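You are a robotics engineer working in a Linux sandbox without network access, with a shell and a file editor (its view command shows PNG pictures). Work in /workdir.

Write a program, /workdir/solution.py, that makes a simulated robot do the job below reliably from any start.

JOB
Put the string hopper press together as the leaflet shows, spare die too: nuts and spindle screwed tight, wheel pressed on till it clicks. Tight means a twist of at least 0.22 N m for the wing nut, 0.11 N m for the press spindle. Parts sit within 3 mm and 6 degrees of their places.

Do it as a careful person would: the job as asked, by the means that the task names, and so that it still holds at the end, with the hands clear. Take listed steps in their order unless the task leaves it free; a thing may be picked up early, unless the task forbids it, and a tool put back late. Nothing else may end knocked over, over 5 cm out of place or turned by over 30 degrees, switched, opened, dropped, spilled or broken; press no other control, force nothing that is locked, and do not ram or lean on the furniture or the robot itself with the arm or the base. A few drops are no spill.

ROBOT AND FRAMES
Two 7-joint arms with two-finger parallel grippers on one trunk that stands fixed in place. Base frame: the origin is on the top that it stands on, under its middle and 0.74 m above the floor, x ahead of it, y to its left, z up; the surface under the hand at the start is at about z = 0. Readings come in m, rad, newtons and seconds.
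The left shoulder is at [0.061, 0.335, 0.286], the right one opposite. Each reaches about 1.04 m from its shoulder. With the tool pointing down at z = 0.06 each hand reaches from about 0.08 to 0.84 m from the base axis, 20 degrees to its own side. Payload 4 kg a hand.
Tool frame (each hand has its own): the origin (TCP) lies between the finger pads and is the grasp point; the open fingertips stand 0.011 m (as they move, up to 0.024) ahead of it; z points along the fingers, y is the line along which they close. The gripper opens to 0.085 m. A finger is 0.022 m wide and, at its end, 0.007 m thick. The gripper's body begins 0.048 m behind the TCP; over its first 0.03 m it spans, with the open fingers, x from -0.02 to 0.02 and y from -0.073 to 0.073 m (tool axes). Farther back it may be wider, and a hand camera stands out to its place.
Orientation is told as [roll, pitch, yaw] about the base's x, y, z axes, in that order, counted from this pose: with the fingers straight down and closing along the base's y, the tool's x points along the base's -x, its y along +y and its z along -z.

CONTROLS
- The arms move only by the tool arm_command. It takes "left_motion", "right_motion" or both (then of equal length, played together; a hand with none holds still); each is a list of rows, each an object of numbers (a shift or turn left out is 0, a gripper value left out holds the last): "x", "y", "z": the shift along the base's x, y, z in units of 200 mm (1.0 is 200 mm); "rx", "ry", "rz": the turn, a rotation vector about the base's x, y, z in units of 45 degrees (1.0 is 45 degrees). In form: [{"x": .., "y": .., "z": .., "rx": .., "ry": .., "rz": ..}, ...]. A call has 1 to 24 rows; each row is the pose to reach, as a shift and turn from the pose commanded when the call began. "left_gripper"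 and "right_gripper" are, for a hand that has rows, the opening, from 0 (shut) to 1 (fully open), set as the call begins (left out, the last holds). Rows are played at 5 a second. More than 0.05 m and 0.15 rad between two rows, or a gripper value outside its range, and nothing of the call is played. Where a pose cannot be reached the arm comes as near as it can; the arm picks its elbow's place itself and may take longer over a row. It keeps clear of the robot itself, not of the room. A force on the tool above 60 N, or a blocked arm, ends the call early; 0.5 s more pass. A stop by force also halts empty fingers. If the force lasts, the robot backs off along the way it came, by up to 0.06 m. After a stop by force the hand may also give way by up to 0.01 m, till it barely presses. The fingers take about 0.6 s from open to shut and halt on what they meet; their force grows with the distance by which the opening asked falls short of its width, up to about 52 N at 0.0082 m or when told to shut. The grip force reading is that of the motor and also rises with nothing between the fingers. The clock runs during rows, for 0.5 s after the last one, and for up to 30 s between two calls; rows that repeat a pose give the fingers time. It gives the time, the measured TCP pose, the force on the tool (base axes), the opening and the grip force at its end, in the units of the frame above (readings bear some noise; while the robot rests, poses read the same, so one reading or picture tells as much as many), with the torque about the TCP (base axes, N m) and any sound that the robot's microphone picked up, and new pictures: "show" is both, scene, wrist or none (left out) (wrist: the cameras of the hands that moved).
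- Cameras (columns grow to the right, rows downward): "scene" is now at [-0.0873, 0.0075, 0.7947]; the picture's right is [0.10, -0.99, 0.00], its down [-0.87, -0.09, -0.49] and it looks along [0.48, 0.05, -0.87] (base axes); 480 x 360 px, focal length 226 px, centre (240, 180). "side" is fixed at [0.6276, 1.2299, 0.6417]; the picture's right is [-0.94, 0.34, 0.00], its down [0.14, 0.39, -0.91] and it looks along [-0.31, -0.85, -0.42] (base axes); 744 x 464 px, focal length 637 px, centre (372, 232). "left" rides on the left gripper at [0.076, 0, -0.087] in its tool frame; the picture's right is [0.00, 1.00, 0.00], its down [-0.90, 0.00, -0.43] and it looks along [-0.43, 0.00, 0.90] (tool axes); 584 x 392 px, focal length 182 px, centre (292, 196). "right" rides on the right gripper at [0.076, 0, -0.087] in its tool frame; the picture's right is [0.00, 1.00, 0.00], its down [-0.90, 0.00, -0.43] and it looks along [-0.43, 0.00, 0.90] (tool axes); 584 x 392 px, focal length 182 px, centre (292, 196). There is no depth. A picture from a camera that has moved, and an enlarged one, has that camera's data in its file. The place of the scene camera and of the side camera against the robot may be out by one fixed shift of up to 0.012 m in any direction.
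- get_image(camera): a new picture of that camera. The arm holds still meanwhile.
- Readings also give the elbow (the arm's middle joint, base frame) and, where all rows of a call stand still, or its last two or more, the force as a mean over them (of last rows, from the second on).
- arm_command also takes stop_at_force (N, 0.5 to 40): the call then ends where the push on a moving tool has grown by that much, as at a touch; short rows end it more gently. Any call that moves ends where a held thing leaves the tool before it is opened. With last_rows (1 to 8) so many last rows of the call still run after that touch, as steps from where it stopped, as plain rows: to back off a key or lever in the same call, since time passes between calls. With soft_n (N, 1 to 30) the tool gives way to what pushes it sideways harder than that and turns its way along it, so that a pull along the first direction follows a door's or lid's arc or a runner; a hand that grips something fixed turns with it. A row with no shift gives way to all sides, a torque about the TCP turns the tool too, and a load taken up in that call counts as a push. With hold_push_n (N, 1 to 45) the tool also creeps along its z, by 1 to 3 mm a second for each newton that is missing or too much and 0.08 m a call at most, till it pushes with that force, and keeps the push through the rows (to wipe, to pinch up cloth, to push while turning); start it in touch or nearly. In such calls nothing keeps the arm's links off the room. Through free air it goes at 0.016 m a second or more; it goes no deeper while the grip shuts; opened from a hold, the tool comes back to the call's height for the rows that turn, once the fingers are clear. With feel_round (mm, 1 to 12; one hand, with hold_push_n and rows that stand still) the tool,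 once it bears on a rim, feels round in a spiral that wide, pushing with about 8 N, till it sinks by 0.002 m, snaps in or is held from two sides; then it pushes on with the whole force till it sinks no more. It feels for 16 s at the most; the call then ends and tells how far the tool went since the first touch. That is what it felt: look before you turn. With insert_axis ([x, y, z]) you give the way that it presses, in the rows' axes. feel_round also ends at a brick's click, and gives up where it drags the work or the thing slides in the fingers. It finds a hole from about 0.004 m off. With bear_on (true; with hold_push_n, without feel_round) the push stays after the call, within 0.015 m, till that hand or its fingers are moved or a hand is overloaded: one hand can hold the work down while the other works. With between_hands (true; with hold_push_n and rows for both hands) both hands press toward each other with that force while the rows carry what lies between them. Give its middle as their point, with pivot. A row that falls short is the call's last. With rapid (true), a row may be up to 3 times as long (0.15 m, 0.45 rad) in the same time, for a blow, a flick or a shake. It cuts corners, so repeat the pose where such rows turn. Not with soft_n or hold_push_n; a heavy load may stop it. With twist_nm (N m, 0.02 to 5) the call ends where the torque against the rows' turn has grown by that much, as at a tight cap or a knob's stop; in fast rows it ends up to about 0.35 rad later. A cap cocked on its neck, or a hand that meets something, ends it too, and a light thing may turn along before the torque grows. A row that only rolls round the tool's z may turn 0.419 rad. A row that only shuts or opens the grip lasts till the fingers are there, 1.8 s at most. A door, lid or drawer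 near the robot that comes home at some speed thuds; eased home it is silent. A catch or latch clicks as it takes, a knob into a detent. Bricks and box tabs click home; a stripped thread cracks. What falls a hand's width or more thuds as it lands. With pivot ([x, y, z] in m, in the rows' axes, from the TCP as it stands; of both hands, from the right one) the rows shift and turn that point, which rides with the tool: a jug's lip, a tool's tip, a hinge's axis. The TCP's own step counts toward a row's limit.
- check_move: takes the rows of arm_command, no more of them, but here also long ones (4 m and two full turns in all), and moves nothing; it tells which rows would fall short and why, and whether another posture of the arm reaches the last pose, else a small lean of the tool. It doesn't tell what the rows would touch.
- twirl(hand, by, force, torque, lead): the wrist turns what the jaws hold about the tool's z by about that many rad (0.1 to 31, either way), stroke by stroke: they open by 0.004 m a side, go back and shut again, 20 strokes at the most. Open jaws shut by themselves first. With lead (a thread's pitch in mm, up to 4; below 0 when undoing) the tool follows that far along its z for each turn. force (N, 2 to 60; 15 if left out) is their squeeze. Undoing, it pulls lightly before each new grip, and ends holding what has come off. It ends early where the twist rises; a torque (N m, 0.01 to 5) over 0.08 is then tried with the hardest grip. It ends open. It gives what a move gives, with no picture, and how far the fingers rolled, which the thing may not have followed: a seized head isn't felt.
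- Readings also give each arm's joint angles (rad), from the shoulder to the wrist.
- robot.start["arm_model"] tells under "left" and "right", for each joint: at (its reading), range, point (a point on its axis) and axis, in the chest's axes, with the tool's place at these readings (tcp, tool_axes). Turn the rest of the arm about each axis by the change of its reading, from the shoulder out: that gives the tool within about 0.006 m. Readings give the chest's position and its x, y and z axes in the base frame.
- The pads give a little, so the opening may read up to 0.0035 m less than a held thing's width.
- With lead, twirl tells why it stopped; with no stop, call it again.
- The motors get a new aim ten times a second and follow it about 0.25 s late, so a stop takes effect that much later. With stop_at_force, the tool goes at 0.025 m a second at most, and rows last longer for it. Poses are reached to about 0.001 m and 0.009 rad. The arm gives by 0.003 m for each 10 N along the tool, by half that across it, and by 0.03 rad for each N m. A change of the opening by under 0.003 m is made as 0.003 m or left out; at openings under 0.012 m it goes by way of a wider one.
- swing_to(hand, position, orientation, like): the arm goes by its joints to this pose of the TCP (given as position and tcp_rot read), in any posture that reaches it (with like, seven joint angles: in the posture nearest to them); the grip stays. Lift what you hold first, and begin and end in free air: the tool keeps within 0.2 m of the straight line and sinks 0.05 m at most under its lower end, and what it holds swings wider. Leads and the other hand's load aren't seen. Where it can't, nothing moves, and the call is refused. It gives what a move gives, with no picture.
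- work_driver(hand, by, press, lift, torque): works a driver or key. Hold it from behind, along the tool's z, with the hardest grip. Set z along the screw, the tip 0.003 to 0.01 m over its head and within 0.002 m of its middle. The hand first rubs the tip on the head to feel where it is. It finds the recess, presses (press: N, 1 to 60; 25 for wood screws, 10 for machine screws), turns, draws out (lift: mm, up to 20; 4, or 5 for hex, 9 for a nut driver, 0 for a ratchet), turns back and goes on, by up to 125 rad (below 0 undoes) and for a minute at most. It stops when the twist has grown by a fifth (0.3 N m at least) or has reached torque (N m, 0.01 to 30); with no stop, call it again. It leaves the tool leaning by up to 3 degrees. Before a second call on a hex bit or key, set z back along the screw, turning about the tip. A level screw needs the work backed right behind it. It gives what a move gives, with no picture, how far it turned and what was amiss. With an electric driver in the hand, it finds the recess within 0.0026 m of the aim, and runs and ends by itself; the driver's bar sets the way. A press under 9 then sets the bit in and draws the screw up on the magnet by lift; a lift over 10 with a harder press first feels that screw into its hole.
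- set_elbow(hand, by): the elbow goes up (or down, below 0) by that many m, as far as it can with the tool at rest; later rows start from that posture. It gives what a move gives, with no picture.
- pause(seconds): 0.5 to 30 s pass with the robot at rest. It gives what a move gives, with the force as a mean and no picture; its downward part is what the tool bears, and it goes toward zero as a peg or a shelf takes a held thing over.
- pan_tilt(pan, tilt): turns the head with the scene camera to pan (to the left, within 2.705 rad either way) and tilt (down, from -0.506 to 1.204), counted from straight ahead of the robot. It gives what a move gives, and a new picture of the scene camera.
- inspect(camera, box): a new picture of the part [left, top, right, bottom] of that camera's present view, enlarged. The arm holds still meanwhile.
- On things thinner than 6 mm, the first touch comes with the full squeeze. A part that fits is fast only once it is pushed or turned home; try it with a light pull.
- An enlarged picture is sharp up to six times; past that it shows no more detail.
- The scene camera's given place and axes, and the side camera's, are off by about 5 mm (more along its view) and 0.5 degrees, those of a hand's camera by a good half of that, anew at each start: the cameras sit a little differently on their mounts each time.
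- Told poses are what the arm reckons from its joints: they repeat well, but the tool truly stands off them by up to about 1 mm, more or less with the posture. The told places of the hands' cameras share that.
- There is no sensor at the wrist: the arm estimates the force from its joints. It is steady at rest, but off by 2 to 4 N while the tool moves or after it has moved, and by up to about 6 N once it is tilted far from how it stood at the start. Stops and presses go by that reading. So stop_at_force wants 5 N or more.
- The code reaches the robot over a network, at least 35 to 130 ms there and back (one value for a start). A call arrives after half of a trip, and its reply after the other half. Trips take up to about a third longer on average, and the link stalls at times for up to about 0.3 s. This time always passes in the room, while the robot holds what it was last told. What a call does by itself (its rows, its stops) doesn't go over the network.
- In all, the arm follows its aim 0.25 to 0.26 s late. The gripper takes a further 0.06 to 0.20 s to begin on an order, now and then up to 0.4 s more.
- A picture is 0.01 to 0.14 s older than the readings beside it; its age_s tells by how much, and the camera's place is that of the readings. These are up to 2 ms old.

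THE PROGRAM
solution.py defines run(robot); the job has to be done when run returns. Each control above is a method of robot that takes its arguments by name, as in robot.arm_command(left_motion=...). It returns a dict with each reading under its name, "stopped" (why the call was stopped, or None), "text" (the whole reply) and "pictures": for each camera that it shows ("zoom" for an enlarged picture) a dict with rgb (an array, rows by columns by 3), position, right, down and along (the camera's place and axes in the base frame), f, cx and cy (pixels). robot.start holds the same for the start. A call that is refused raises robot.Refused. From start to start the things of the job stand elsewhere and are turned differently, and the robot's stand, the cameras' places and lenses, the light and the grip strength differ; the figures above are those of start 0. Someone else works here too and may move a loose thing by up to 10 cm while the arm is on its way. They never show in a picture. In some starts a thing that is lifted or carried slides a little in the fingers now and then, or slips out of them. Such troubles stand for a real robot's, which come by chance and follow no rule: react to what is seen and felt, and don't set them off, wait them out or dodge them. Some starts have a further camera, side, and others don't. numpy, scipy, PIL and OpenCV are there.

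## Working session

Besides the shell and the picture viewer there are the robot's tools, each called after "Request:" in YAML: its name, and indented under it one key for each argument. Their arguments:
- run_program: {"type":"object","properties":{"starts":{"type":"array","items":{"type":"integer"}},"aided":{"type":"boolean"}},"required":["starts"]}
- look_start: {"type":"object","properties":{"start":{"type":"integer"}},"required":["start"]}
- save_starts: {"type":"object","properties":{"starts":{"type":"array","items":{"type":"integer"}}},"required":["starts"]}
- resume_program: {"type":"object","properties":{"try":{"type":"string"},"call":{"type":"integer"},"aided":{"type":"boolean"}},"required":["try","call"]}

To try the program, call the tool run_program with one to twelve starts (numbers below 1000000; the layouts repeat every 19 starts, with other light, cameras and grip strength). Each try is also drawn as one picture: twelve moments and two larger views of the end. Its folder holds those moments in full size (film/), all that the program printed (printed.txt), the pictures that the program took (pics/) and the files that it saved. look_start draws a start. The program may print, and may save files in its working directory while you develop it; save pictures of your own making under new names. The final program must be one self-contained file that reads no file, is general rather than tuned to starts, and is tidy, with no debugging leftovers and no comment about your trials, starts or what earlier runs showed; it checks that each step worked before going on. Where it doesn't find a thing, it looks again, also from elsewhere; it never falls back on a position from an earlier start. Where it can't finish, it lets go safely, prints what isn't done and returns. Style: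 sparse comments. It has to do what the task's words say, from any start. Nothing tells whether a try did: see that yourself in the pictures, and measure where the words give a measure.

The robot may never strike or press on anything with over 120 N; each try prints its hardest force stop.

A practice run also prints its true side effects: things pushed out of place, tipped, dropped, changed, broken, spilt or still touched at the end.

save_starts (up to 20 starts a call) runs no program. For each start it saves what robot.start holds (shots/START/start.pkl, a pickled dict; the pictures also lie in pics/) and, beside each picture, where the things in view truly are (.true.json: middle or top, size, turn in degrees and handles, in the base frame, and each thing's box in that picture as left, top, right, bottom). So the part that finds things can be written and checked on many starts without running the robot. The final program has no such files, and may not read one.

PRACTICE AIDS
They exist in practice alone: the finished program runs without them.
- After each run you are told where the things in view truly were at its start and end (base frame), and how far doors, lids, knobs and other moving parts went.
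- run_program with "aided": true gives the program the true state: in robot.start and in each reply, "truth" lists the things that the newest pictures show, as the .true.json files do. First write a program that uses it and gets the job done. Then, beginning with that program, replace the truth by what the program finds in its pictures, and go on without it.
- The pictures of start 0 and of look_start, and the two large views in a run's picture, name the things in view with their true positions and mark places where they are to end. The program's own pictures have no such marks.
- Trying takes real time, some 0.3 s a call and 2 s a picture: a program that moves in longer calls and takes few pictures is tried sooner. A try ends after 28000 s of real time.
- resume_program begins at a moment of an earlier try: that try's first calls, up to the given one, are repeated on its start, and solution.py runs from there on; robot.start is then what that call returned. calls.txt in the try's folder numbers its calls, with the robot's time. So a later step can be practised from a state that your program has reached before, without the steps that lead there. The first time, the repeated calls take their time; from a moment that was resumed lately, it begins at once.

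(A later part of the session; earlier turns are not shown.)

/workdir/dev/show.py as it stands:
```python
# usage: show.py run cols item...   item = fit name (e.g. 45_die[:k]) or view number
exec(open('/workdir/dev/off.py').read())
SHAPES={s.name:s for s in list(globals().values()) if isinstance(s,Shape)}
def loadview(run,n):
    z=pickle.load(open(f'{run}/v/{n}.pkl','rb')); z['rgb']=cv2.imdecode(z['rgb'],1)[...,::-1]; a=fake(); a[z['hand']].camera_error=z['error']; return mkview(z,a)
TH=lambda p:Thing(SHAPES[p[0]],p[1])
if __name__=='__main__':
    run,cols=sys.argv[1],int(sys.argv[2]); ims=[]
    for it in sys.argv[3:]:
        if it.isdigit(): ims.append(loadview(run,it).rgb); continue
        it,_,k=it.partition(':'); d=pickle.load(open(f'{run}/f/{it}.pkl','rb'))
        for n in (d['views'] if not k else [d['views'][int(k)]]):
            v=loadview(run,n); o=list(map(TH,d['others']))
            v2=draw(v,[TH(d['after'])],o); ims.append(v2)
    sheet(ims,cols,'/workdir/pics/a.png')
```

```bash
cd /workdir && cat dev/src/60_cell.py dev/src/70_handling.py
```

```text
# ---------------------------------------------------------------- the cell

def gaze(eye, yaw, lean=15 * DEG):
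    """The tool pose that has the camera at eye, looking about straight down."""
    R = turn(yaw * Z) @ turn(lean * Y) @ DOWN
    return frame(np.array(eye) - R @ CAMERA_AT, R)


class Cell:
    """The robot and what it knows of the things round it."""

    def __init__(self, robot):
        self.robot, self.readings = robot, robot.start
        self.arms = [Arm(self, hand) for hand in HANDS]
        self.busy = set(self.arms)
        self.scenery = [Thing(UNEXPLORED, np.eye(4))]
        self.mat = self.socket = self.stand = None
        self.loose, self.fitted, self.clicked = [], [], False

    def call(self, control, **arguments):
        try:
            reply = getattr(self.robot, control)(**arguments)
        except self.robot.Refused as refusal:
            raise Refusal(f"{control} was refused: {refusal}") from None
        if "left_position" in reply:
            self.readings = reply
        self.clicked |= bool(re.search(r"heard:.*(snap|click)", reply["text"]))
        return reply

    def obstacles(self, but=None):
        return [t for t in (*self.scenery, self.stand, *self.fitted, *self.loose) if t is not None and t is not but]

    def reach(self, arm, poses):
        """Swing the arm to the handiest of the tool poses; whether there was one."""
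        poses = poses[gap_to(self.obstacles(), carry_balls(poses, hand_balls(arm.opening))) > 0.02]
        best = best_stroke(arm, poses[:, None], np.zeros(len(poses)), arm.joints)
        if best:
            self.swing(arm, best[2], best[1][0])
        return bool(best)

    def swing(self, arm, posture, pose):
        if arm.other in self.busy:
            self.park(arm.other)
        self.busy.add(arm)
        arm.swing(posture, pose)

    def park(self, arm):
        poses = np.array([frame((0.3, 0.62 * arm.side, 0.42), turn(a * Z) @ DOWN) for a in np.arange(12) * np.pi / 6])
        best = best_stroke(arm, poses[:, None], np.zeros(len(poses)), arm.joints)
        if not best:
            raise Setback(f"no place to park the {arm.name} arm")
        arm.swing(best[2], best[1][0])
        self.busy.discard(arm)

    def overview(self, arm, x, y):
        """A picture from above of the strip of table across y, or None."""
        if not self.reach(arm, np.array([gaze((x, y, 0.47), yaw * DEG) for yaw in (90, -90)])):
            return None
        return arm.look(np.array([(x + dx, y + dy, 0) for dx in (-0.28, 0.28) for dy in (-0.17, 0.17)]), 0)

    def survey(self, x=0.33, y=0.0):
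        left, right = self.arms
        stops = [(right, -0.43), (right, -0.25), (right, -0.07), (left, 0.47), (left, 0.29), (left, 0.11)]
        views = [self.overview(arm, x, y + across) for arm, across in stops]
        return [v for v in views if v]

    def turning_views(self, arm):
        """Pictures of the stand from above with the hand turned three ways."""
        over = self.stand.pose[:3, 3] + 0.25 * Z
        poses = np.array([frame(over, turn(a * Z) @ DOWN) for a in np.arange(24) * np.pi / 12])
        _, cost, q = arm.rate(poses[:, None], arm.joints)
        cost = np.where(np.abs(q[..., 6]) > 1.5, cost, np.inf)
        i, j = np.unravel_index(cost.argmin(), cost.shape)
        self.swing(arm, arm.links.follow(q[i, j][None], poses[i])[0][0], poses[i])
        way = -np.sign(arm.wrist)
        views = [arm.look(self.stand.points, 0.015)]
        for rise in (0.07, -0.07):
            arm.check(arm.roll(2 * way))
            arm.check(arm.step(rise * Z))
            views.append(arm.look(self.stand.points, 0.015))
        return views

    def on_bench(self, points):
        return (np.abs(carry(inverse(self.mat.pose), points)[:, :2]) < [0.36, 0.72]).all(1)

    def before_leaflet(self, points):
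        return points[carry(inverse(self.mat.pose), points)[:, 0] < 0.18]

    def take_stock(self, shift=0.0):
        """Find the mat, the stand and the parts, and calibrate the hands' cameras."""
        views = self.survey(0.33 + shift, shift)
        self.mat = find_plate(MAT, "blue", views, MAT_TOP)
        self.stand = find_plate(STAND, "red", views, 0.028, self.before_leaflet)
        for arm in self.arms[::1 if self.arms[0] in self.busy else -1]:
            self.stand = calibrate(arm, self.stand, self.turning_views(arm))
        self.mat = fit(self.mat, views, spread((3, 3, 0), (0, 0, 0.3)), [self.stand]).thing
        self.socket = Thing(SOCKET, self.mat.pose @ frame(np.array(SOCKET_AT) * MM))
        self.scenery = [self.mat, self.socket, *(Thing(s, self.mat.pose) for s in (FIXTURES, LEAFLET, WALL))]
        self.update(views, self.on_bench)

    def missing(self):
        have = [t.shape for t in (*self.loose, *self.fitted, *(a.held for a in self.arms if a.held))]
        return [shape for shape, count in KIT.items() for _ in range(count - have.count(shape))]

    def update(self, views, within, any_way=False):
        """Bring the loose parts in a region up to date with the views."""
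        for part in [p for p in self.loose if within(p.middle[None])[0]]:
            seen = refine(part, views, self.obstacles(part))
            if seen.count > 30 and seen.score > SURE:
                part.pose = seen.thing.pose
            elif seen.count > 30:
                self.loose.remove(part)
        known = [t for t in self.obstacles() if t.shape is not WALL]
        for found in find_parts(self.missing(), views, known, within, any_way):
            if found.thing.shape in self.missing():
                self.loose.append(found.thing)

    def review(self, spot, radius=0.14, any_way=False):
        """Look again, from two sides, at what lies round the spot."""
        ring = np.array([spot * [1, 1, 0] + radius * heading(a) for a in np.arange(8) * np.pi / 4])
        arm, views = self.arms[int(spot[1] < 0)], []
        arm.jaws(FULL_OPENING)
        for side in (-0.05, 0.05):
            eye = (np.clip(spot[0], 0.2, 0.5), spot[1] + side, 0.4)
            if self.reach(arm, np.array([gaze(eye, yaw * DEG) for yaw in range(0, 360, 30)])):
                views.append(arm.look(ring))
        if views:
            self.update(views, lambda p: self.on_bench(p) & (norm((p - spot)[:, :2]) < radius), any_way)

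    def search(self, attempt):
        """Survey the whole bench again, from other places than before."""
        for arm in self.arms:
            arm.jaws(FULL_OPENING)
        shift = 0.06 * heading(2.4 * attempt)
        self.update(self.survey(0.3 + shift[0], self.mat.pose[1, 3] + shift[1]), self.on_bench, any_way=True)

    def refind_stand(self):
        """Look for the stand from high above, with a hand that is free."""
        arm, middle = next(a for a in self.arms if not a.held), self.stand.middle
        poses = [np.array([gaze((np.clip(middle[0], 0.25, 0.4), middle[1] + side, 0.5), yaw * DEG) for yaw in (90, -90)]) for side in (-0.08, 0.08)]
        ring = np.array([middle * [1, 1, 0] + 0.26 * heading(a) for a in np.arange(8) * np.pi / 4])
        views = [arm.look(ring, 0) for T in poses if self.reach(arm, T)]
        fits = [fit(self.stand, views, spread((4, 4, 1), (0, 0, 2)), self.obstacles(self.stand), reach=0.012)]
        if fits[0].score < SURE:
            fits.append(fit(find_plate(STAND, "red", views, 0.028, self.before_leaflet), views, spread((1, 1, 0.5), (0, 0, 0.3))))
        self.move_stand(max(fits, key=lambda f: f.score).thing.pose)

    def move_stand(self, pose):
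        change = pose @ inverse(self.stand.pose)
        for thing in (self.stand, *self.fitted):
            thing.pose = change @ thing.pose


# ---------------------------------------------------------------- handling

def nearest(poses, T):
    """The pose that is turned least from T."""
    return poses[np.einsum("nij,ij->n", poses[:, :3, :3], T[:3, :3]).argmax()]


def sight_loose(arm, part):
    seen = refine(part, [arm.look(part.points, 0.012)], arm.cell.obstacles(part))
    if seen.score < 0.35 or norm(seen.thing.middle - part.middle) > 0.012:
        raise Astray(part, "is not where it was seen")
    part.pose = seen.thing.pose


def sight_held(arm, views):
    """Measure how the part lies between the fingers."""
    part, T = arm.held, arm.tool
    about_pads = T[:3, :3], part.middle - carry(T, 0.014 * Z)
    seen = fit(part, views, spread((2, 0.7, 2), (1, 3, 1), *about_pads), reach=6 * MM)
    if seen.score < SURE:
        wide = fit(part, views, spread((5, 1, 5), (4, 10, 4), *about_pads), reach=0.018, rounds=4)
        seen = wide if wide.score > seen.score + 0.03 else seen
    if seen.score < 0.3:
        raise Astray(part, "is not in the hand")
    part.pose = seen.thing.pose
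    arm.grip = inverse(arm.tool) @ part.pose


def sight_stand(arm, views, shift):
    """Fit the stand, and with it all that is on it, to the views."""
    cell = arm.cell
    others = cell.obstacles(cell.stand) + ([arm.held] if arm.held else [])
    level = Thing(STAND, shifted(cell.stand.pose, (MAT_TOP - cell.stand.pose[2, 3]) * Z))
    seen = fit(level, views, spread((shift, shift, 0.6), (0, 0, shift / 3)), others, reach=(2 + 1.5 * shift) * MM)
    if seen.count > 60 and seen.score < 0.25:
        raise Astray(cell.stand, "is not where it was seen")
    if seen.count > 100:
        cell.move_stand(seen.thing.pose)


def take(part, plan):
    arm, goal, grip = plan.arm, plan.pick, plan.grip
    arm.jaws(plan.opening)
    arm.cell.swing(arm, plan.posture, backed(goal, STANDOFF))
    for back in (0.02, 0):
        sight_loose(arm, part)
        goal = nearest(part.pose @ part.shape.alike(720) @ grip.pose, goal)
        if clearance(arm.cell.obstacles(part), goal, plan.opening) < -1.2 * MM:
            raise Setback(f"the {part.shape.name} needs another grip as it now lies")
        arm.check(arm.move(backed(goal, back), stop_at_force=9))
    arm.settle(goal)
    arm.jaws(0)
    if not max(grip.width - 0.005, 0.002) < arm.opening < grip.width + 0.0035:
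        arm.jaws(plan.opening)
        raise Astray(part, "was not caught by the fingers")
    arm.cell.loose.remove(part)
    arm.held, arm.rested, arm.grip = part, part.pose[:3, :3], inverse(arm.tool) @ goal @ inverse(grip.shut)
    arm.check(arm.step(LIFT * Z))
    sight_held(arm, [arm.look(part.points)])


def lookouts(arm, T):
    """Tool poses near T that show more of the stand than T does, the best first."""
    cell = arm.cell
    offsets = [r * heading(a) + 0.015 * Z for r in (0.05, 0.09) for a in np.arange(8) * np.pi / 4]
    poses = [shifted(T, offset) for offset in offsets]
    gains = np.array([arm.share_seen(pose, cell.stand.points) for pose in poses]) - arm.share_seen(T, cell.stand.points)
    gains[gap_to(cell.obstacles(), carry_balls(np.array(poses), arm.balls)) < 0.015] = 0
    return [poses[i] for i in np.argsort(-gains)[:5] if gains[i] > 0.15]


def go_over(arm, place):
    """Swing the held part to high above its place; the seat that it is to take, and the height to let it go at."""
    cell, part = arm.cell, arm.held
    strokes, costs = place_strokes(part.shape, inverse(arm.grip), arm.opening, place, cell.obstacles(), held=True)
    best = best_stroke(arm, strokes, costs, arm.joints)
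    if not best:
        raise Setback(f"the {part.shape.name} cannot be set in place from this grip")
    _, stroke, posture = best
    first, end = stroke[0], stroke[1] @ arm.grip
    for pose in lookouts(arm, first) if place.on_stand else ():
        if (other := arm.posture(np.r_[[pose], stroke])) is not None:
            first, posture = pose, other
            break
    cell.swing(arm, posture, first)
    if place.on_stand:
        sight_stand(arm, [arm.look(cell.stand.points)], 2)
    seat = nearest(place.seats(part.shape, 720), end)
    return seat, max(end[2, 3] - seat[2, 3], 0)


def bring(arm, place):
    """Hold the part just over its place; the tool pose at which it is to be let go."""
    cell, part = arm.cell, arm.held
    seat, early = go_over(arm, place)

    def aim(height):
        return shifted(nearest(place.seats(part.shape, 720), seat), height * Z) @ inverse(arm.grip)

    arm.check(arm.move(aim(place.top)))
    if place.top > place.rise + HOVER + 2 * MM:
        arm.check(arm.move(aim(place.rise + HOVER), stop_at_force=9))
    for _ in range(3):
        view = arm.look(np.r_[part.points, part.points - (HOVER + 0.01) * Z])
        sight_held(arm, [view])
        if place.on_stand:
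            sight_stand(arm, [arm.look(cell.stand.points), view], 0.8)
        if place.host.shape not in (MAT, STAND):
            seen = fit(place.host, [view], spread((0.8, 0.8, 0.3), 0), cell.obstacles(place.host) + [part], reach=3 * MM)
            if seen.score > 0.35 and seen.count > 60:
                place.host.pose = seen.thing.pose
        before = part.points
        arm.settle(aim(place.rise + HOVER))
        if norm(part.points - before).max() < 3 * MM:
            break
    return aim(early)


def lower(arm, end):
    """Push the part down to where it is let go, feeling round for the hole if it catches on a rim."""
    for _ in range(3):
        arm.step((end[2, 3] - arm.tool[2, 3] - 1 * MM) * Z, stop_at_force=10)
        if arm.tool[2, 3] < end[2, 3] + 2.5 * MM:
            return
        arm.command([{}], hold_push_n=10, feel_round=4, insert_axis=[0, 0, -1])
    raise Setback(f"the {arm.held.shape.name} does not go down into its place")


def withdraw(arm):
    arm.check(arm.move(backed(arm.tool, STANDOFF), stop_at_force=12))


def let_go(arm, width):
    arm.held = None
    arm.jaws(release_opening(width + 0.002))
    withdraw(arm)


def put(arm, place):
    """Set the held part in its place; it is loose until it has been checked."""
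    part, width = arm.held, arm.opening
    end = bring(arm, place)
    seat = nearest(place.seats(part.shape, 720), part.pose)
    try:
        lower(arm, end)
    except Astray:
        pass  # What slips out this low may well have dropped into its place.
    part.pose = seat
    arm.cell.loose.append(part)
    let_go(arm, width)


def free_spots(cell, part, others):
    """Spots on the mat where the part could be set down, the best first."""
    grid = np.array([(x, y, 0) for x in np.arange(-0.13, 0.131, 0.02) for y in np.arange(-0.4, 0.401, 0.02)])
    grid = grid[(np.abs(grid[:, :2]) < MAT.box[1, :2] - part.shape.radius).all(1)]
    spots = carry(cell.mat.pose, grid)
    room = np.min([t.distance(spots + 0.012 * Z) for t in others if t is not cell.mat], 0) - part.shape.radius
    elbow_room = gap_to(others, np.c_[spots + 0.17 * Z, 0 * room][:, None], 0.17)
    merit = np.minimum(room, 0.07) + 0.5 * elbow_room - 0.06 * norm(spots - part.middle)
    merit[(room < 0.012) | (norm(spots - part.middle) < 0.03)] = -np.inf
    offsets = []
    while len(offsets) < 4 and np.isfinite(merit.max()):
        offsets.append(frame(grid[merit.argmax()]))
        merit[norm(grid - grid[merit.argmax()]) < 0.08] = -np.inf
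    return offsets


def rests(cell, part, others):
    """Where the part may wait for a new grip: upright if it can be, else lying with more room round it."""
    spots = free_spots(cell, part, others)
    if part.shape is SPINDLE:
        yield Place(cell.socket, frame(0.5 * MM * Z), 0.021, 0.004)
    else:
        yield from (Place(cell.mat, spot) for spot in spots)
    for spot in spots if part.shape in ROLLERS else ():
        lying = turn(90 * DEG * (X if part.shape is NUT else Y))
        yield from (Place(cell.mat, spot @ spin(a), attitude=lying, arc=35 * DEG) for a in np.arange(8) * np.pi / 4)


def plan_moves(cell, part, place, others, regrips):
    """The first of so many moves, and one more, that take the part to the place: its plan and its goal, or None."""
    for goal in rests(cell, part, others) if regrips else [place]:
        if not regrips or plan_moves(cell, Thing(part.shape, goal.seats(part.shape, 1)[0]), place, others, regrips - 1):
            if plan := plan_move(cell.arms, part, goal, others):
                return plan, goal
    return None


def set_down(arm):
    """Put what the arm holds back on the mat, much as it lay before."""
    cell, part = arm.cell, arm.held
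    for spot in free_spots(cell, part, cell.obstacles()):
        place = Place(cell.mat, spot, attitude=arm.rested)
        strokes, costs = place_strokes(part.shape, inverse(arm.grip), arm.opening, place, cell.obstacles(), held=True)
        if best := best_stroke(arm, strokes, costs, arm.joints):
            cell.swing(arm, best[2], best[1][0])
            arm.move(shifted(best[1][1], -2 * MM * Z), stop_at_force=7)
            cell.loose.append(part)
            return let_go(arm, arm.opening)
    raise Setback(f"there is no room to put the {part.shape.name} down")


def hover(cell, part, opening):
    """Bring the handier hand, pointing down, over a part on the stand; the arm."""
    top = part.pose[:3, 3] + part.shape.height * Z
    high = np.r_[top[:2], max(top[2] + STANDOFF, OVER_POSTS + 0.04)]
    strokes = np.array([[frame(p, turn(a * Z) @ DOWN) for p in (high, high - STANDOFF * Z)] for a in np.arange(24) * np.pi / 12])
    costs = 10 * (0.04 - gap_to(cell.obstacles(), carry_balls(strokes[:, 0], hand_balls(opening))))
    options = [(best, arm) for arm in cell.arms if (best := best_stroke(arm, strokes, costs, arm.joints))]
    if not options:
        raise Setback(f"the {part.shape.name} is out of reach")
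    (_, stroke, posture), arm = min(options, key=lambda o: o[0][0])
    arm.jaws(opening)
    cell.swing(arm, posture, stroke[0])
    return arm


def sight_upright(arm, part, tilt):
    """Fit a part that stands on the press about where it is believed to be; a nut may have turned."""
    view, others = arm.look(part.points, 0.012), arm.cell.obstacles(part)
    freedom = spread((1.5, 1.5, 1.2), (tilt, tilt, {NUT: 8, WHEEL: 4}.get(part.shape, 0)))
    guesses = [Thing(part.shape, part.pose @ spin(a * DEG)) for a in (range(0, 180, 20) if part.shape is NUT else [0])]
    return max((fit(guess, [view], freedom, others) for guess in guesses), key=lambda f: f.score)


def sits_right(arm, part, least_score):
    seen = sight_upright(arm, part, 2)
    return seen.score > least_score and norm(seen.thing.middle - part.middle) < 2.8 * MM and angle_between(seen.thing.axis, Z) < 4 * DEG
```

```bash
cd /workdir && cat dev/src/75_fastening.py dev/src/80_job.py; cat dev/trace.py dev/st.py
```

```text
# --------------------------------------------------------------- fastening

PITCH_MM = 1.25
NUT_TWIST, SPINDLE_TWIST = 0.5, 0.25  # N m, well over what is asked, as the reading may be out
NUT_HOME, SPINDLE_HOME = 0.166, 0.142
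WRIST_RANGE = 2.7
HUB_GRIP, = pinches((0, 0, 6), 17.8, (4,))
COLLAR_GRIP, = pinches((0, 0, 44), 29.8, (5,))
WHEEL_PUSH, = pinches((0, 0, 18), 0, (0,))


def centre_on(arm, part, grip):
    """Measure a part that stands on its thread or stub; the nearest tool pose for the grip."""
    seen = sight_upright(arm, part, 0)
    if seen.score < 0.3:
        raise Astray(part, "is not where it was put")
    part.pose = seen.thing.pose
    return nearest(part.pose @ part.shape.alike(720) @ grip.pose, arm.tool)


def close_in(arm, goal):
    if norm(goal[:3, 3] - arm.tool[:3, 3]) > 4 * MM:
        arm.check(arm.move(goal, stop_at_force=9))
    arm.settle(goal)


def check_home(arm, part, height):
    withdraw(arm)
    centre_on(arm, part, HUB_GRIP)
    if part.pose[2, 3] - arm.cell.stand.pose[2, 3] > height + 2.5 * MM:
        raise Setback(f"the {part.shape.name} binds before it is home")


def nut_stroke(arm, nut):
    """Grip the hub between the wings, turn it by up to half a turn and let go; the twist at the end."""
    ahead = rotvec(arm.tool[:3, :3].T @ centre_on(arm, nut, HUB_GRIP)[:3, :3])[2]
    arm.check(arm.roll((arm.wrist + ahead + WRIST_RANGE) % np.pi - WRIST_RANGE - arm.wrist))
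    close_in(arm, nearest(nut.pose @ NUT.alike() @ HUB_GRIP.pose, arm.tool))
    arm.jaws(0)
    if abs(arm.opening - HUB_GRIP.width) > 3 * MM:
        arm.jaws(0.05)
        raise Setback("the fingers missed the wing nut's hub")
    if arm.roll(min(np.pi, WRIST_RANGE - arm.wrist), 0.1, twist_nm=NUT_TWIST)["stopped"]:
        for _ in range(16):
            if arm.twist > 1.4 * NUT_TWIST or arm.wrist > WRIST_RANGE + 0.2:
                break
            arm.check(arm.roll(4 * DEG))
    loaded = arm.twist
    arm.jaws(0.05)
    return loaded - arm.twist


def screw_nut(cell, nut):
    arm = hover(cell, nut, 0.05)
    for _ in range(30):
        if nut_stroke(arm, nut) > NUT_TWIST:
            return check_home(arm, nut, NUT_HOME)
    raise Setback("the wing nut does not come tight")


def screw_spindle(cell, spindle):
    arm = hover(cell, spindle, 0.045)
    for _ in range(10):
        close_in(arm, centre_on(arm, spindle, COLLAR_GRIP))
        height = arm.tool[2, 3]
        reply = arm.call("twirl", hand=arm.name, by=25, force=30, torque=SPINDLE_TWIST, lead=PITCH_MM)
        spindle.pose = shifted(spindle.pose, (arm.tool[2, 3] - height) * Z)
        if "twist" in (reply["stopped"] or "") and reply["fingers rolled"] < 0.5:
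            return check_home(arm, spindle, SPINDLE_HOME)
    raise Setback("the press spindle does not come tight")


def press_wheel(cell, wheel):
    """Push on the wheel's middle with shut fingers, harder and harder, till it clicks."""
    if cell.clicked:
        return
    arm = hover(cell, wheel, 0)
    top = centre_on(arm, wheel, WHEEL_PUSH)
    close_in(arm, backed(top, 4 * MM))
    arm.move(backed(top, -6 * MM), stop_at_force=8)
    for push in (20, 30, 38, 45):
        if not cell.clicked:
            arm.command([{}] * 8, hold_push_n=push)
    for _ in range(8):
        if not cell.clicked and arm.force[2] < 53:
            arm.step(-1 * MM * Z)
    arm.step(0.02 * Z)
    withdraw(arm)
    if not cell.clicked:
        raise Setback("the hand wheel does not click")


# ----------------------------------------------------------------- the job

ATTEMPTS = 12


class Missing(Setback):
    def __init__(self, shape):
        super().__init__(f"the {shape.name} was not found")


@dataclass
class Step:
    """A part, and its seat, rise and slack (see Place) in mm on its host."""
    shape: Shape
    host: Shape
    at: tuple
    rise: float
    slack: float
    fasten: object = None


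STEPS = [
    Step(STAR_DIE, STAND, (*SPARE_AT, PLATE_TOP), 6, 6),
    Step(DISH, STAND, (0, POST_Y, PLATE_TOP), 6, 6),
    *(Step(SHORT_SPACER, STAND, (x, POST_Y, PLATE_TOP), 164, 27) for x in (-POST_X, POST_X)),
    Step(BRACKET, STAND, (0, POST_Y, 58), 124, 3),
    Step(NOODLE_DIE, BRACKET, (0, 0, 0), 12, 8),
    Step(BARREL, NOODLE_DIE, (0, 0, 3.7), 14, 4),
    Step(PISTON, BARREL, (0, 0, 26), 36, 8),
    *(Step(LONG_SPACER, STAND, (x, POST_Y, 70), 112, 5) for x in (-POST_X, POST_X)),
    Step(BRIDGE, STAND, (0, POST_Y, 150), 32, 3),
    *(Step(NUT, STAND, (x, POST_Y, 174), 8, 3.5, screw_nut) for x in (-POST_X, POST_X)),
    Step(SPINDLE, BRIDGE, (0, 0, 1.5), 14.5, 5, screw_spindle),
    Step(WHEEL, SPINDLE, (0, 0, 53.4), 10.6, 3, press_wheel)]


def fetch(cell, shape, place):
    """Take a part of that shape with a grip that suits the place, changing grips on the way if need be; the arm."""
    for _ in range(5):
        parts = [p for p in cell.loose if p.shape is shape]
        if not parts:
            raise Missing(shape)
        for regrips in range(3):
            moves = [(*m, p) for p in parts for m in [plan_moves(cell, p, place, cell.obstacles(p), regrips)] if m]
            if moves:
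                break
        else:
            raise Astray(parts[0], "cannot be taken where it lies")
        plan, goal, part = min(moves, key=lambda m: m[0].cost)
        take(part, plan)
        if goal is place:
            return plan.arm
        put(plan.arm, goal)
    raise Setback(f"no grip suits the {shape.name}")


def mount(cell, shape, place):
    """Set a part in the place and see that it sits there."""
    cell.clicked = False
    arm = next((a for a in cell.arms if a.held), None) or fetch(cell, shape, place)
    part = arm.held
    put(arm, place)
    if not sits_right(arm, part, 0.3):
        raise Astray(part, "does not sit in its place")
    cell.loose.remove(part)
    cell.fitted.append(part)


def place_for(cell, step):
    host = next(t for t in (cell.stand, *cell.fitted) if t.shape is step.host)
    return Place(host, frame(np.array(step.at) * MM), step.rise * MM, step.slack * MM)


def do_step(cell, index):
    step = STEPS[index]
    if len(cell.fitted) == index:
        mount(cell, step.shape, place_for(cell, step))
    if step.fasten:
        step.fasten(cell, cell.fitted[index])


def back_off(arm):
    """Get the hand out into free air, upwards if it holds something."""
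    if arm.held:
        over_stand = norm((arm.held.middle - arm.cell.stand.middle)[:2]) < 0.15
        arm.step(np.clip((OVER_POSTS if over_stand else LIFT) - arm.held.points[:, 2].min(), 0, 1) * Z, stop_at_force=15)
    elif clearance(arm.cell.obstacles(), arm.tool, FULL_OPENING) < 0.008:
        arm.move(backed(arm.tool, 0.04), stop_at_force=12)


def landed_in_place(cell, part, place):
    """Whether a part that went astray over its place sits in it after all; it then counts as fitted."""
    if norm((part.middle - place.pose[:3, 3])[:2]) > 0.04:
        return False
    if part in cell.loose:
        cell.loose.remove(part)
    seated = Thing(part.shape, nearest(place.seats(part.shape, 720), part.pose))
    if sits_right(hover(cell, seated, FULL_OPENING), seated, 0.42):
        cell.fitted.append(seated)
    return seated in cell.fitted


def recover(cell, index, trouble, attempt):
    """Bring the hands and what is known of the bench to a state from which the step can be tried again."""
    thing = getattr(trouble, "thing", None)
    for arm in list(cell.busy):
        back_off(arm)
        if arm.held and (thing is arm.held or (thing is None and attempt % 2 == 0)):
            thing = arm.held
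            set_down(arm)
    if isinstance(trouble, Missing):
        cell.search(attempt)
    elif thing is cell.stand or thing in cell.fitted:
        cell.refind_stand()
    elif thing is not None and not landed_in_place(cell, thing, place_for(cell, STEPS[index])):
        cell.review(thing.middle, 0.16, any_way=True)


def persist(action, remedy):
    """Try the action till it works, with the remedy before each new attempt."""
    trouble = None
    for attempt in range(ATTEMPTS):
        try:
            if trouble:
                remedy(trouble, attempt)
            return action(attempt)
        except Setback as setback:
            trouble = setback
    raise trouble


def stand_clear(cell):
    """Let go of what the hands hold and take them away from the work."""
    for arm in sorted(cell.busy, key=lambda a: a.held is None):
        back_off(arm)
        if arm.held:
            set_down(arm)
        cell.park(arm)


def assemble(cell, todo):
    while todo:
        persist(lambda _: do_step(cell, todo[0]), lambda *how: recover(cell, todo[0], *how))
        todo.pop(0)


def run(robot):
    cell, todo = Cell(robot), list(range(len(STEPS)))
    try:
        persist(lambda attempt: cell.take_stock(0.03 * (attempt % 3) * (-1) ** attempt), lambda *_: None)
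        assemble(cell, todo)
    except Setback as trouble:
        print(f"Stopped: {trouble}. Not done: {', '.join(STEPS[i].shape.name for i in todo)}.")
    try:
        persist(lambda _: stand_clear(cell), lambda *_: None)
    except Setback as trouble:
        print(f"The hands could not be taken clear: {trouble}.")


# ---- dev harness
import pickle, time, traceback, base64, zlib, os, inspect as _inspect
np.set_printoptions(precision=1, suppress=True, linewidth=200)
_LOG = open("log.txt", "w")
_N = dict(calls=0, pics=0, cell=None, depth=0)
def log(*a):
    c = _N["cell"]
    print(f"[{_N['calls']} t={c.readings['time_s'] if c else 0:.0f}]", *a, file=_LOG, flush=True)
_call = Cell.call
def _traced_call(self, control, **k):
    _N["cell"] = self
    try:
        r = _call(self, control, **k)
    except Exception as e:
        _N["calls"] += 1; log("REFUSED", control, e); raise
    _N["calls"] += 1
    if control not in ("inspect",):
        h = k.get("hand") or ("left" if "left_motion" in k else "right")
        rows = k.get(h + "_motion")
        last = np.array([rows[-1].get(n, 0) for n in ("x", "y", "z", "rx", "ry", "rz")]) * [200, 200, 200, 45, 45, 45] if rows else ""
        opts = {a: (round(b, 3) if isinstance(b, float) else b) for a, b in k.items() if not a.endswith("motion") and a not in ("hand", "position", "like", "orientation")}
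        txt = [l for l in r["text"].split("\n") if not any(l.startswith(p) for p in ("left_", "right_", "time_s", "chest", "head"))]
        log("   ", control[:5], h[0], last, opts or "", "->", np.array(r[h + "_position"]) * 1e3, "F", np.array(r[h + "_force"]), "T", np.array(r[h + "_ft_torque"]) * 100,
            "o", round(r[h + "_opening"] * 1e3, 1), "ff", r[h + "_finger_force"], "j7", r[h + "_joint angles"][6], "STOP " + r["stopped"][:140] if r["stopped"] else "", " | ".join(l for l in txt if not l.startswith("stopped"))[:400] if (r["stopped"] or control == "twirl" or "feel_round" in k or "hear" in r["text"] or "sound" in r["text"].lower()) else "")
    return r
Cell.call = _traced_call
def dumpview(v):
    return dict(rgb=v.rgb, f=v.f, cx=v.centre[0] + .5, cy=v.centre[1] + .5, position=v.told[:3, 3], right=v.told[:3, 0], down=v.told[:3, 1],
                along=v.told[:3, 2], hand=v.arm.name, tool=v.tool_, opening=v.opening_, q=v.q_, error=v.arm.camera_error)
_vinit = View.__init__
def _vi(self, picture, arm):
    _vinit(self, picture, arm); self.tool_, self.opening_, self.q_ = arm.tool, arm.opening, [a.joints for a in arm.cell.arms]
    self.n_ = _N["calls"]
    z = dumpview(self); z["rgb"] = cv2.imencode(".jpg", self.rgb[..., ::-1], [1, 96])[1]
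    os.makedirs("v", exist_ok=True); pickle.dump(z, open(f"v/{self.n_}.pkl", "wb"))
View.__init__ = _vi
def _plain(t): return (t.shape.name, t.pose)
def _fitlog(f):
    def g(thing, views, *a, **k):
        _N["depth"] += 1
        try: r = f(thing, views, *a, **k)
        finally: _N["depth"] -= 1
        views = [v for v in views if v]
        if _N["depth"] == 0 and views:
            who = _inspect.stack()[1].function
            axes = views[0].tool_[:3, :3] if who == "sight_held" else np.eye(3)
            log(who, thing.shape.name, [v.n_ for v in views], f"score {r.score:.2f} n {r.count}", "d", (r.thing.middle - thing.middle) @ axes * 1e3, "r", rotvec(r.thing.pose[:3, :3] @ thing.pose[:3, :3].T) @ axes / DEG, "at", r.thing.middle * 1e3, "tilt %.1f" % (angle_between(r.thing.axis, Z) / DEG))
            c = _N["cell"]
            os.makedirs("f", exist_ok=True)
            pickle.dump(dict(views=[v.n_ for v in views], before=_plain(thing), after=_plain(r.thing), others=[_plain(t) for t in c.obstacles(thing) + [a.held for a in c.arms if a.held and a.held is not thing]]), open(f"f/{_N['calls']}_{thing.shape.name.split()[-1]}.pkl", "wb"))
        return r
    return g
def _quiet(f):
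    def g(*a, **k):
        _N["depth"] += 1; t0 = time.process_time()
        try: r = f(*a, **k)
        finally: _N["depth"] -= 1
        if f.__name__ == "find_parts": log("find_parts", [s.name for s in a[0]] if len(a[0]) < 6 else len(a[0]), [v.n_ for v in a[1]], "cpu %.0f" % (time.process_time() - t0), *(f"\n  found      {x.thing.shape.name} {x.score:.2f} {x.thing.middle * 1e3} tilt {angle_between(x.thing.axis, Z) / DEG:.0f}" for x in r))
        if f.__name__ == "plan_moves" and _N["depth"] == 0: log("plan", a[1].shape.name, "regrips", a[4], "cpu %.1f" % (time.process_time() - t0), r and " ".join(map(str, (r[1].host.shape.name, r[1].pose[:3, 3] * 1e3, r[0].arm.name, "%.2f" % r[0].cost, "w %.0f" % (r[0].grip.width * 1e3), "z", r[0].grip.pose[:3, 2].round(2).tolist(), "at", r[0].grip.pose[:3, 3] * 1e3))))
        return r
    return g
fit, refine = _fitlog(fit), _fitlog(refine)
find_parts, find_plate, calibrate, plan_moves = map(_quiet, (find_parts, find_plate, calibrate, plan_moves))
SHAPES = {s.name: s for s in globals().values() if isinstance(s, Shape)}
def save_state(cell, todo):
    st = dict(todo=todo, start=_N["start"], calls=_N["calls"], stand=_plain(cell.stand), scenery=list(map(_plain, cell.scenery)), loose=list(map(_plain, cell.loose)),
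              fitted=list(map(_plain, cell.fitted)), busy=[a.name for a in cell.busy], arms=[(a.camera_error, a.held and _plain(a.held), a.grip) for a in cell.arms], rested=[a.rested for a in cell.arms], readings={k: v for k, v in cell.readings.items() if k not in ("pictures", "truth")})
    os.makedirs("s", exist_ok=True); pickle.dump(st, open(f"s/{_N['calls']}.pkl", "wb"))
def load_state(robot, st):
    now = robot.start
    class R:
        start = st["start"]
        def __getattr__(s, n): return getattr(robot, n)
    cell = Cell(R()); cell.readings = now if "left_position" in now else st["readings"]
    T = lambda p: Thing(SHAPES[p[0]], p[1])
    cell.stand, cell.scenery, cell.loose, cell.fitted = T(st["stand"]), *(list(map(T, st[k])) for k in ("scenery", "loose", "fitted"))
    cell.mat, cell.socket = cell.scenery[:2]
    cell.busy = {a for a in cell.arms if a.name in st["busy"]}
    for a, (e, h, g) in zip(cell.arms, st["arms"]): a.camera_error, a.held, a.grip = e, h and T(h), g
    for a, r in zip(cell.arms, st.get("rested", ())): a.rested = r
    _N.update(calls=st["calls"], start=st["start"], cell=cell)
    return cell
_do_step = do_step
def do_step(cell, i):
    log("==== STEP", i, STEPS[i].shape.name); save_state(cell, i)
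    return _do_step(cell, i)
_recover = recover
def recover(cell, i, *a):
    save_state(cell, i); return _recover(cell, i, *a)
_su = sight_upright
def sight_upright(arm, part, tilt):
    _N["depth"] += 1
    try: r = _su(arm, part, tilt)
    finally: _N["depth"] -= 1
    log("upright", part.shape.name, f"score {r.score:.2f} n {r.count}", "d", (r.thing.middle - part.middle) * 1e3, "foot %.1f" % ((r.thing.pose[2, 3] - arm.cell.stand.pose[2, 3]) * 1e3), "yaw %.0f" % (np.arctan2(r.thing.pose[1, 0], r.thing.pose[0, 0]) / DEG % 180), "tilt %.1f" % (angle_between(r.thing.axis, Z) / DEG))
    os.makedirs("f", exist_ok=True)
    pickle.dump(dict(views=[_N["calls"]], before=_plain(part), after=_plain(r.thing), others=[_plain(t) for t in arm.cell.obstacles(part)]), open(f"f/{_N['calls']}_{part.shape.name.split()[-1]}.pkl", "wb"))
    return r
_ns = nut_stroke
def nut_stroke(*a):
    r = _ns(*a); log("TWIST %.2f" % r); return r
_sinit = Setback.__init__
def _si(self, *a):
    log("!!!! SETBACK", *a); _sinit(self, *a)
Setback.__init__ = _si
RESUME = None
EXPERIMENT = None
_run = run
def run(robot):
    try:
        if RESUME:
            st = pickle.loads(zlib.decompress(base64.b64decode(RESUME)))
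            cell = load_state(robot, st)
            return EXPERIMENT(cell) if EXPERIMENT else (assemble(cell, list(range(st["todo"], len(STEPS)))), stand_clear(cell))
        s = robot.start
        _N["start"] = {**{k: v for k, v in s.items() if k not in ("pictures", "truth")}, "pictures": {h: {k: v for k, v in s["pictures"][h].items() if k != "rgb"} for h in HANDS}}
        _run(robot)
    except Exception:
        log(traceback.format_exc()); print(traceback.format_exc().splitlines()[-1])
    finally:
        log("END")
exec(open('/workdir/dev/show.py').read().split("if __name__")[0])
def state(run,n):
    st=pickle.load(open(f'{run}/s/{n}.pkl','rb'))
    class R: start=st['start']
    cell=Cell(R()); cell.readings=st['readings']
    cell.stand,cell.scenery,cell.loose,cell.fitted=TH(st['stand']),*(list(map(TH,st[k])) for k in ('scenery','loose','fitted'))
    cell.mat,cell.socket=cell.scenery[:2]; cell.busy={a for a in cell.arms if a.name in st['busy']}
    for a,(e,h,g) in zip(cell.arms,st['arms']): a.camera_error,a.held,a.grip=e,h and TH(h),g
    return cell,st['todo']
```

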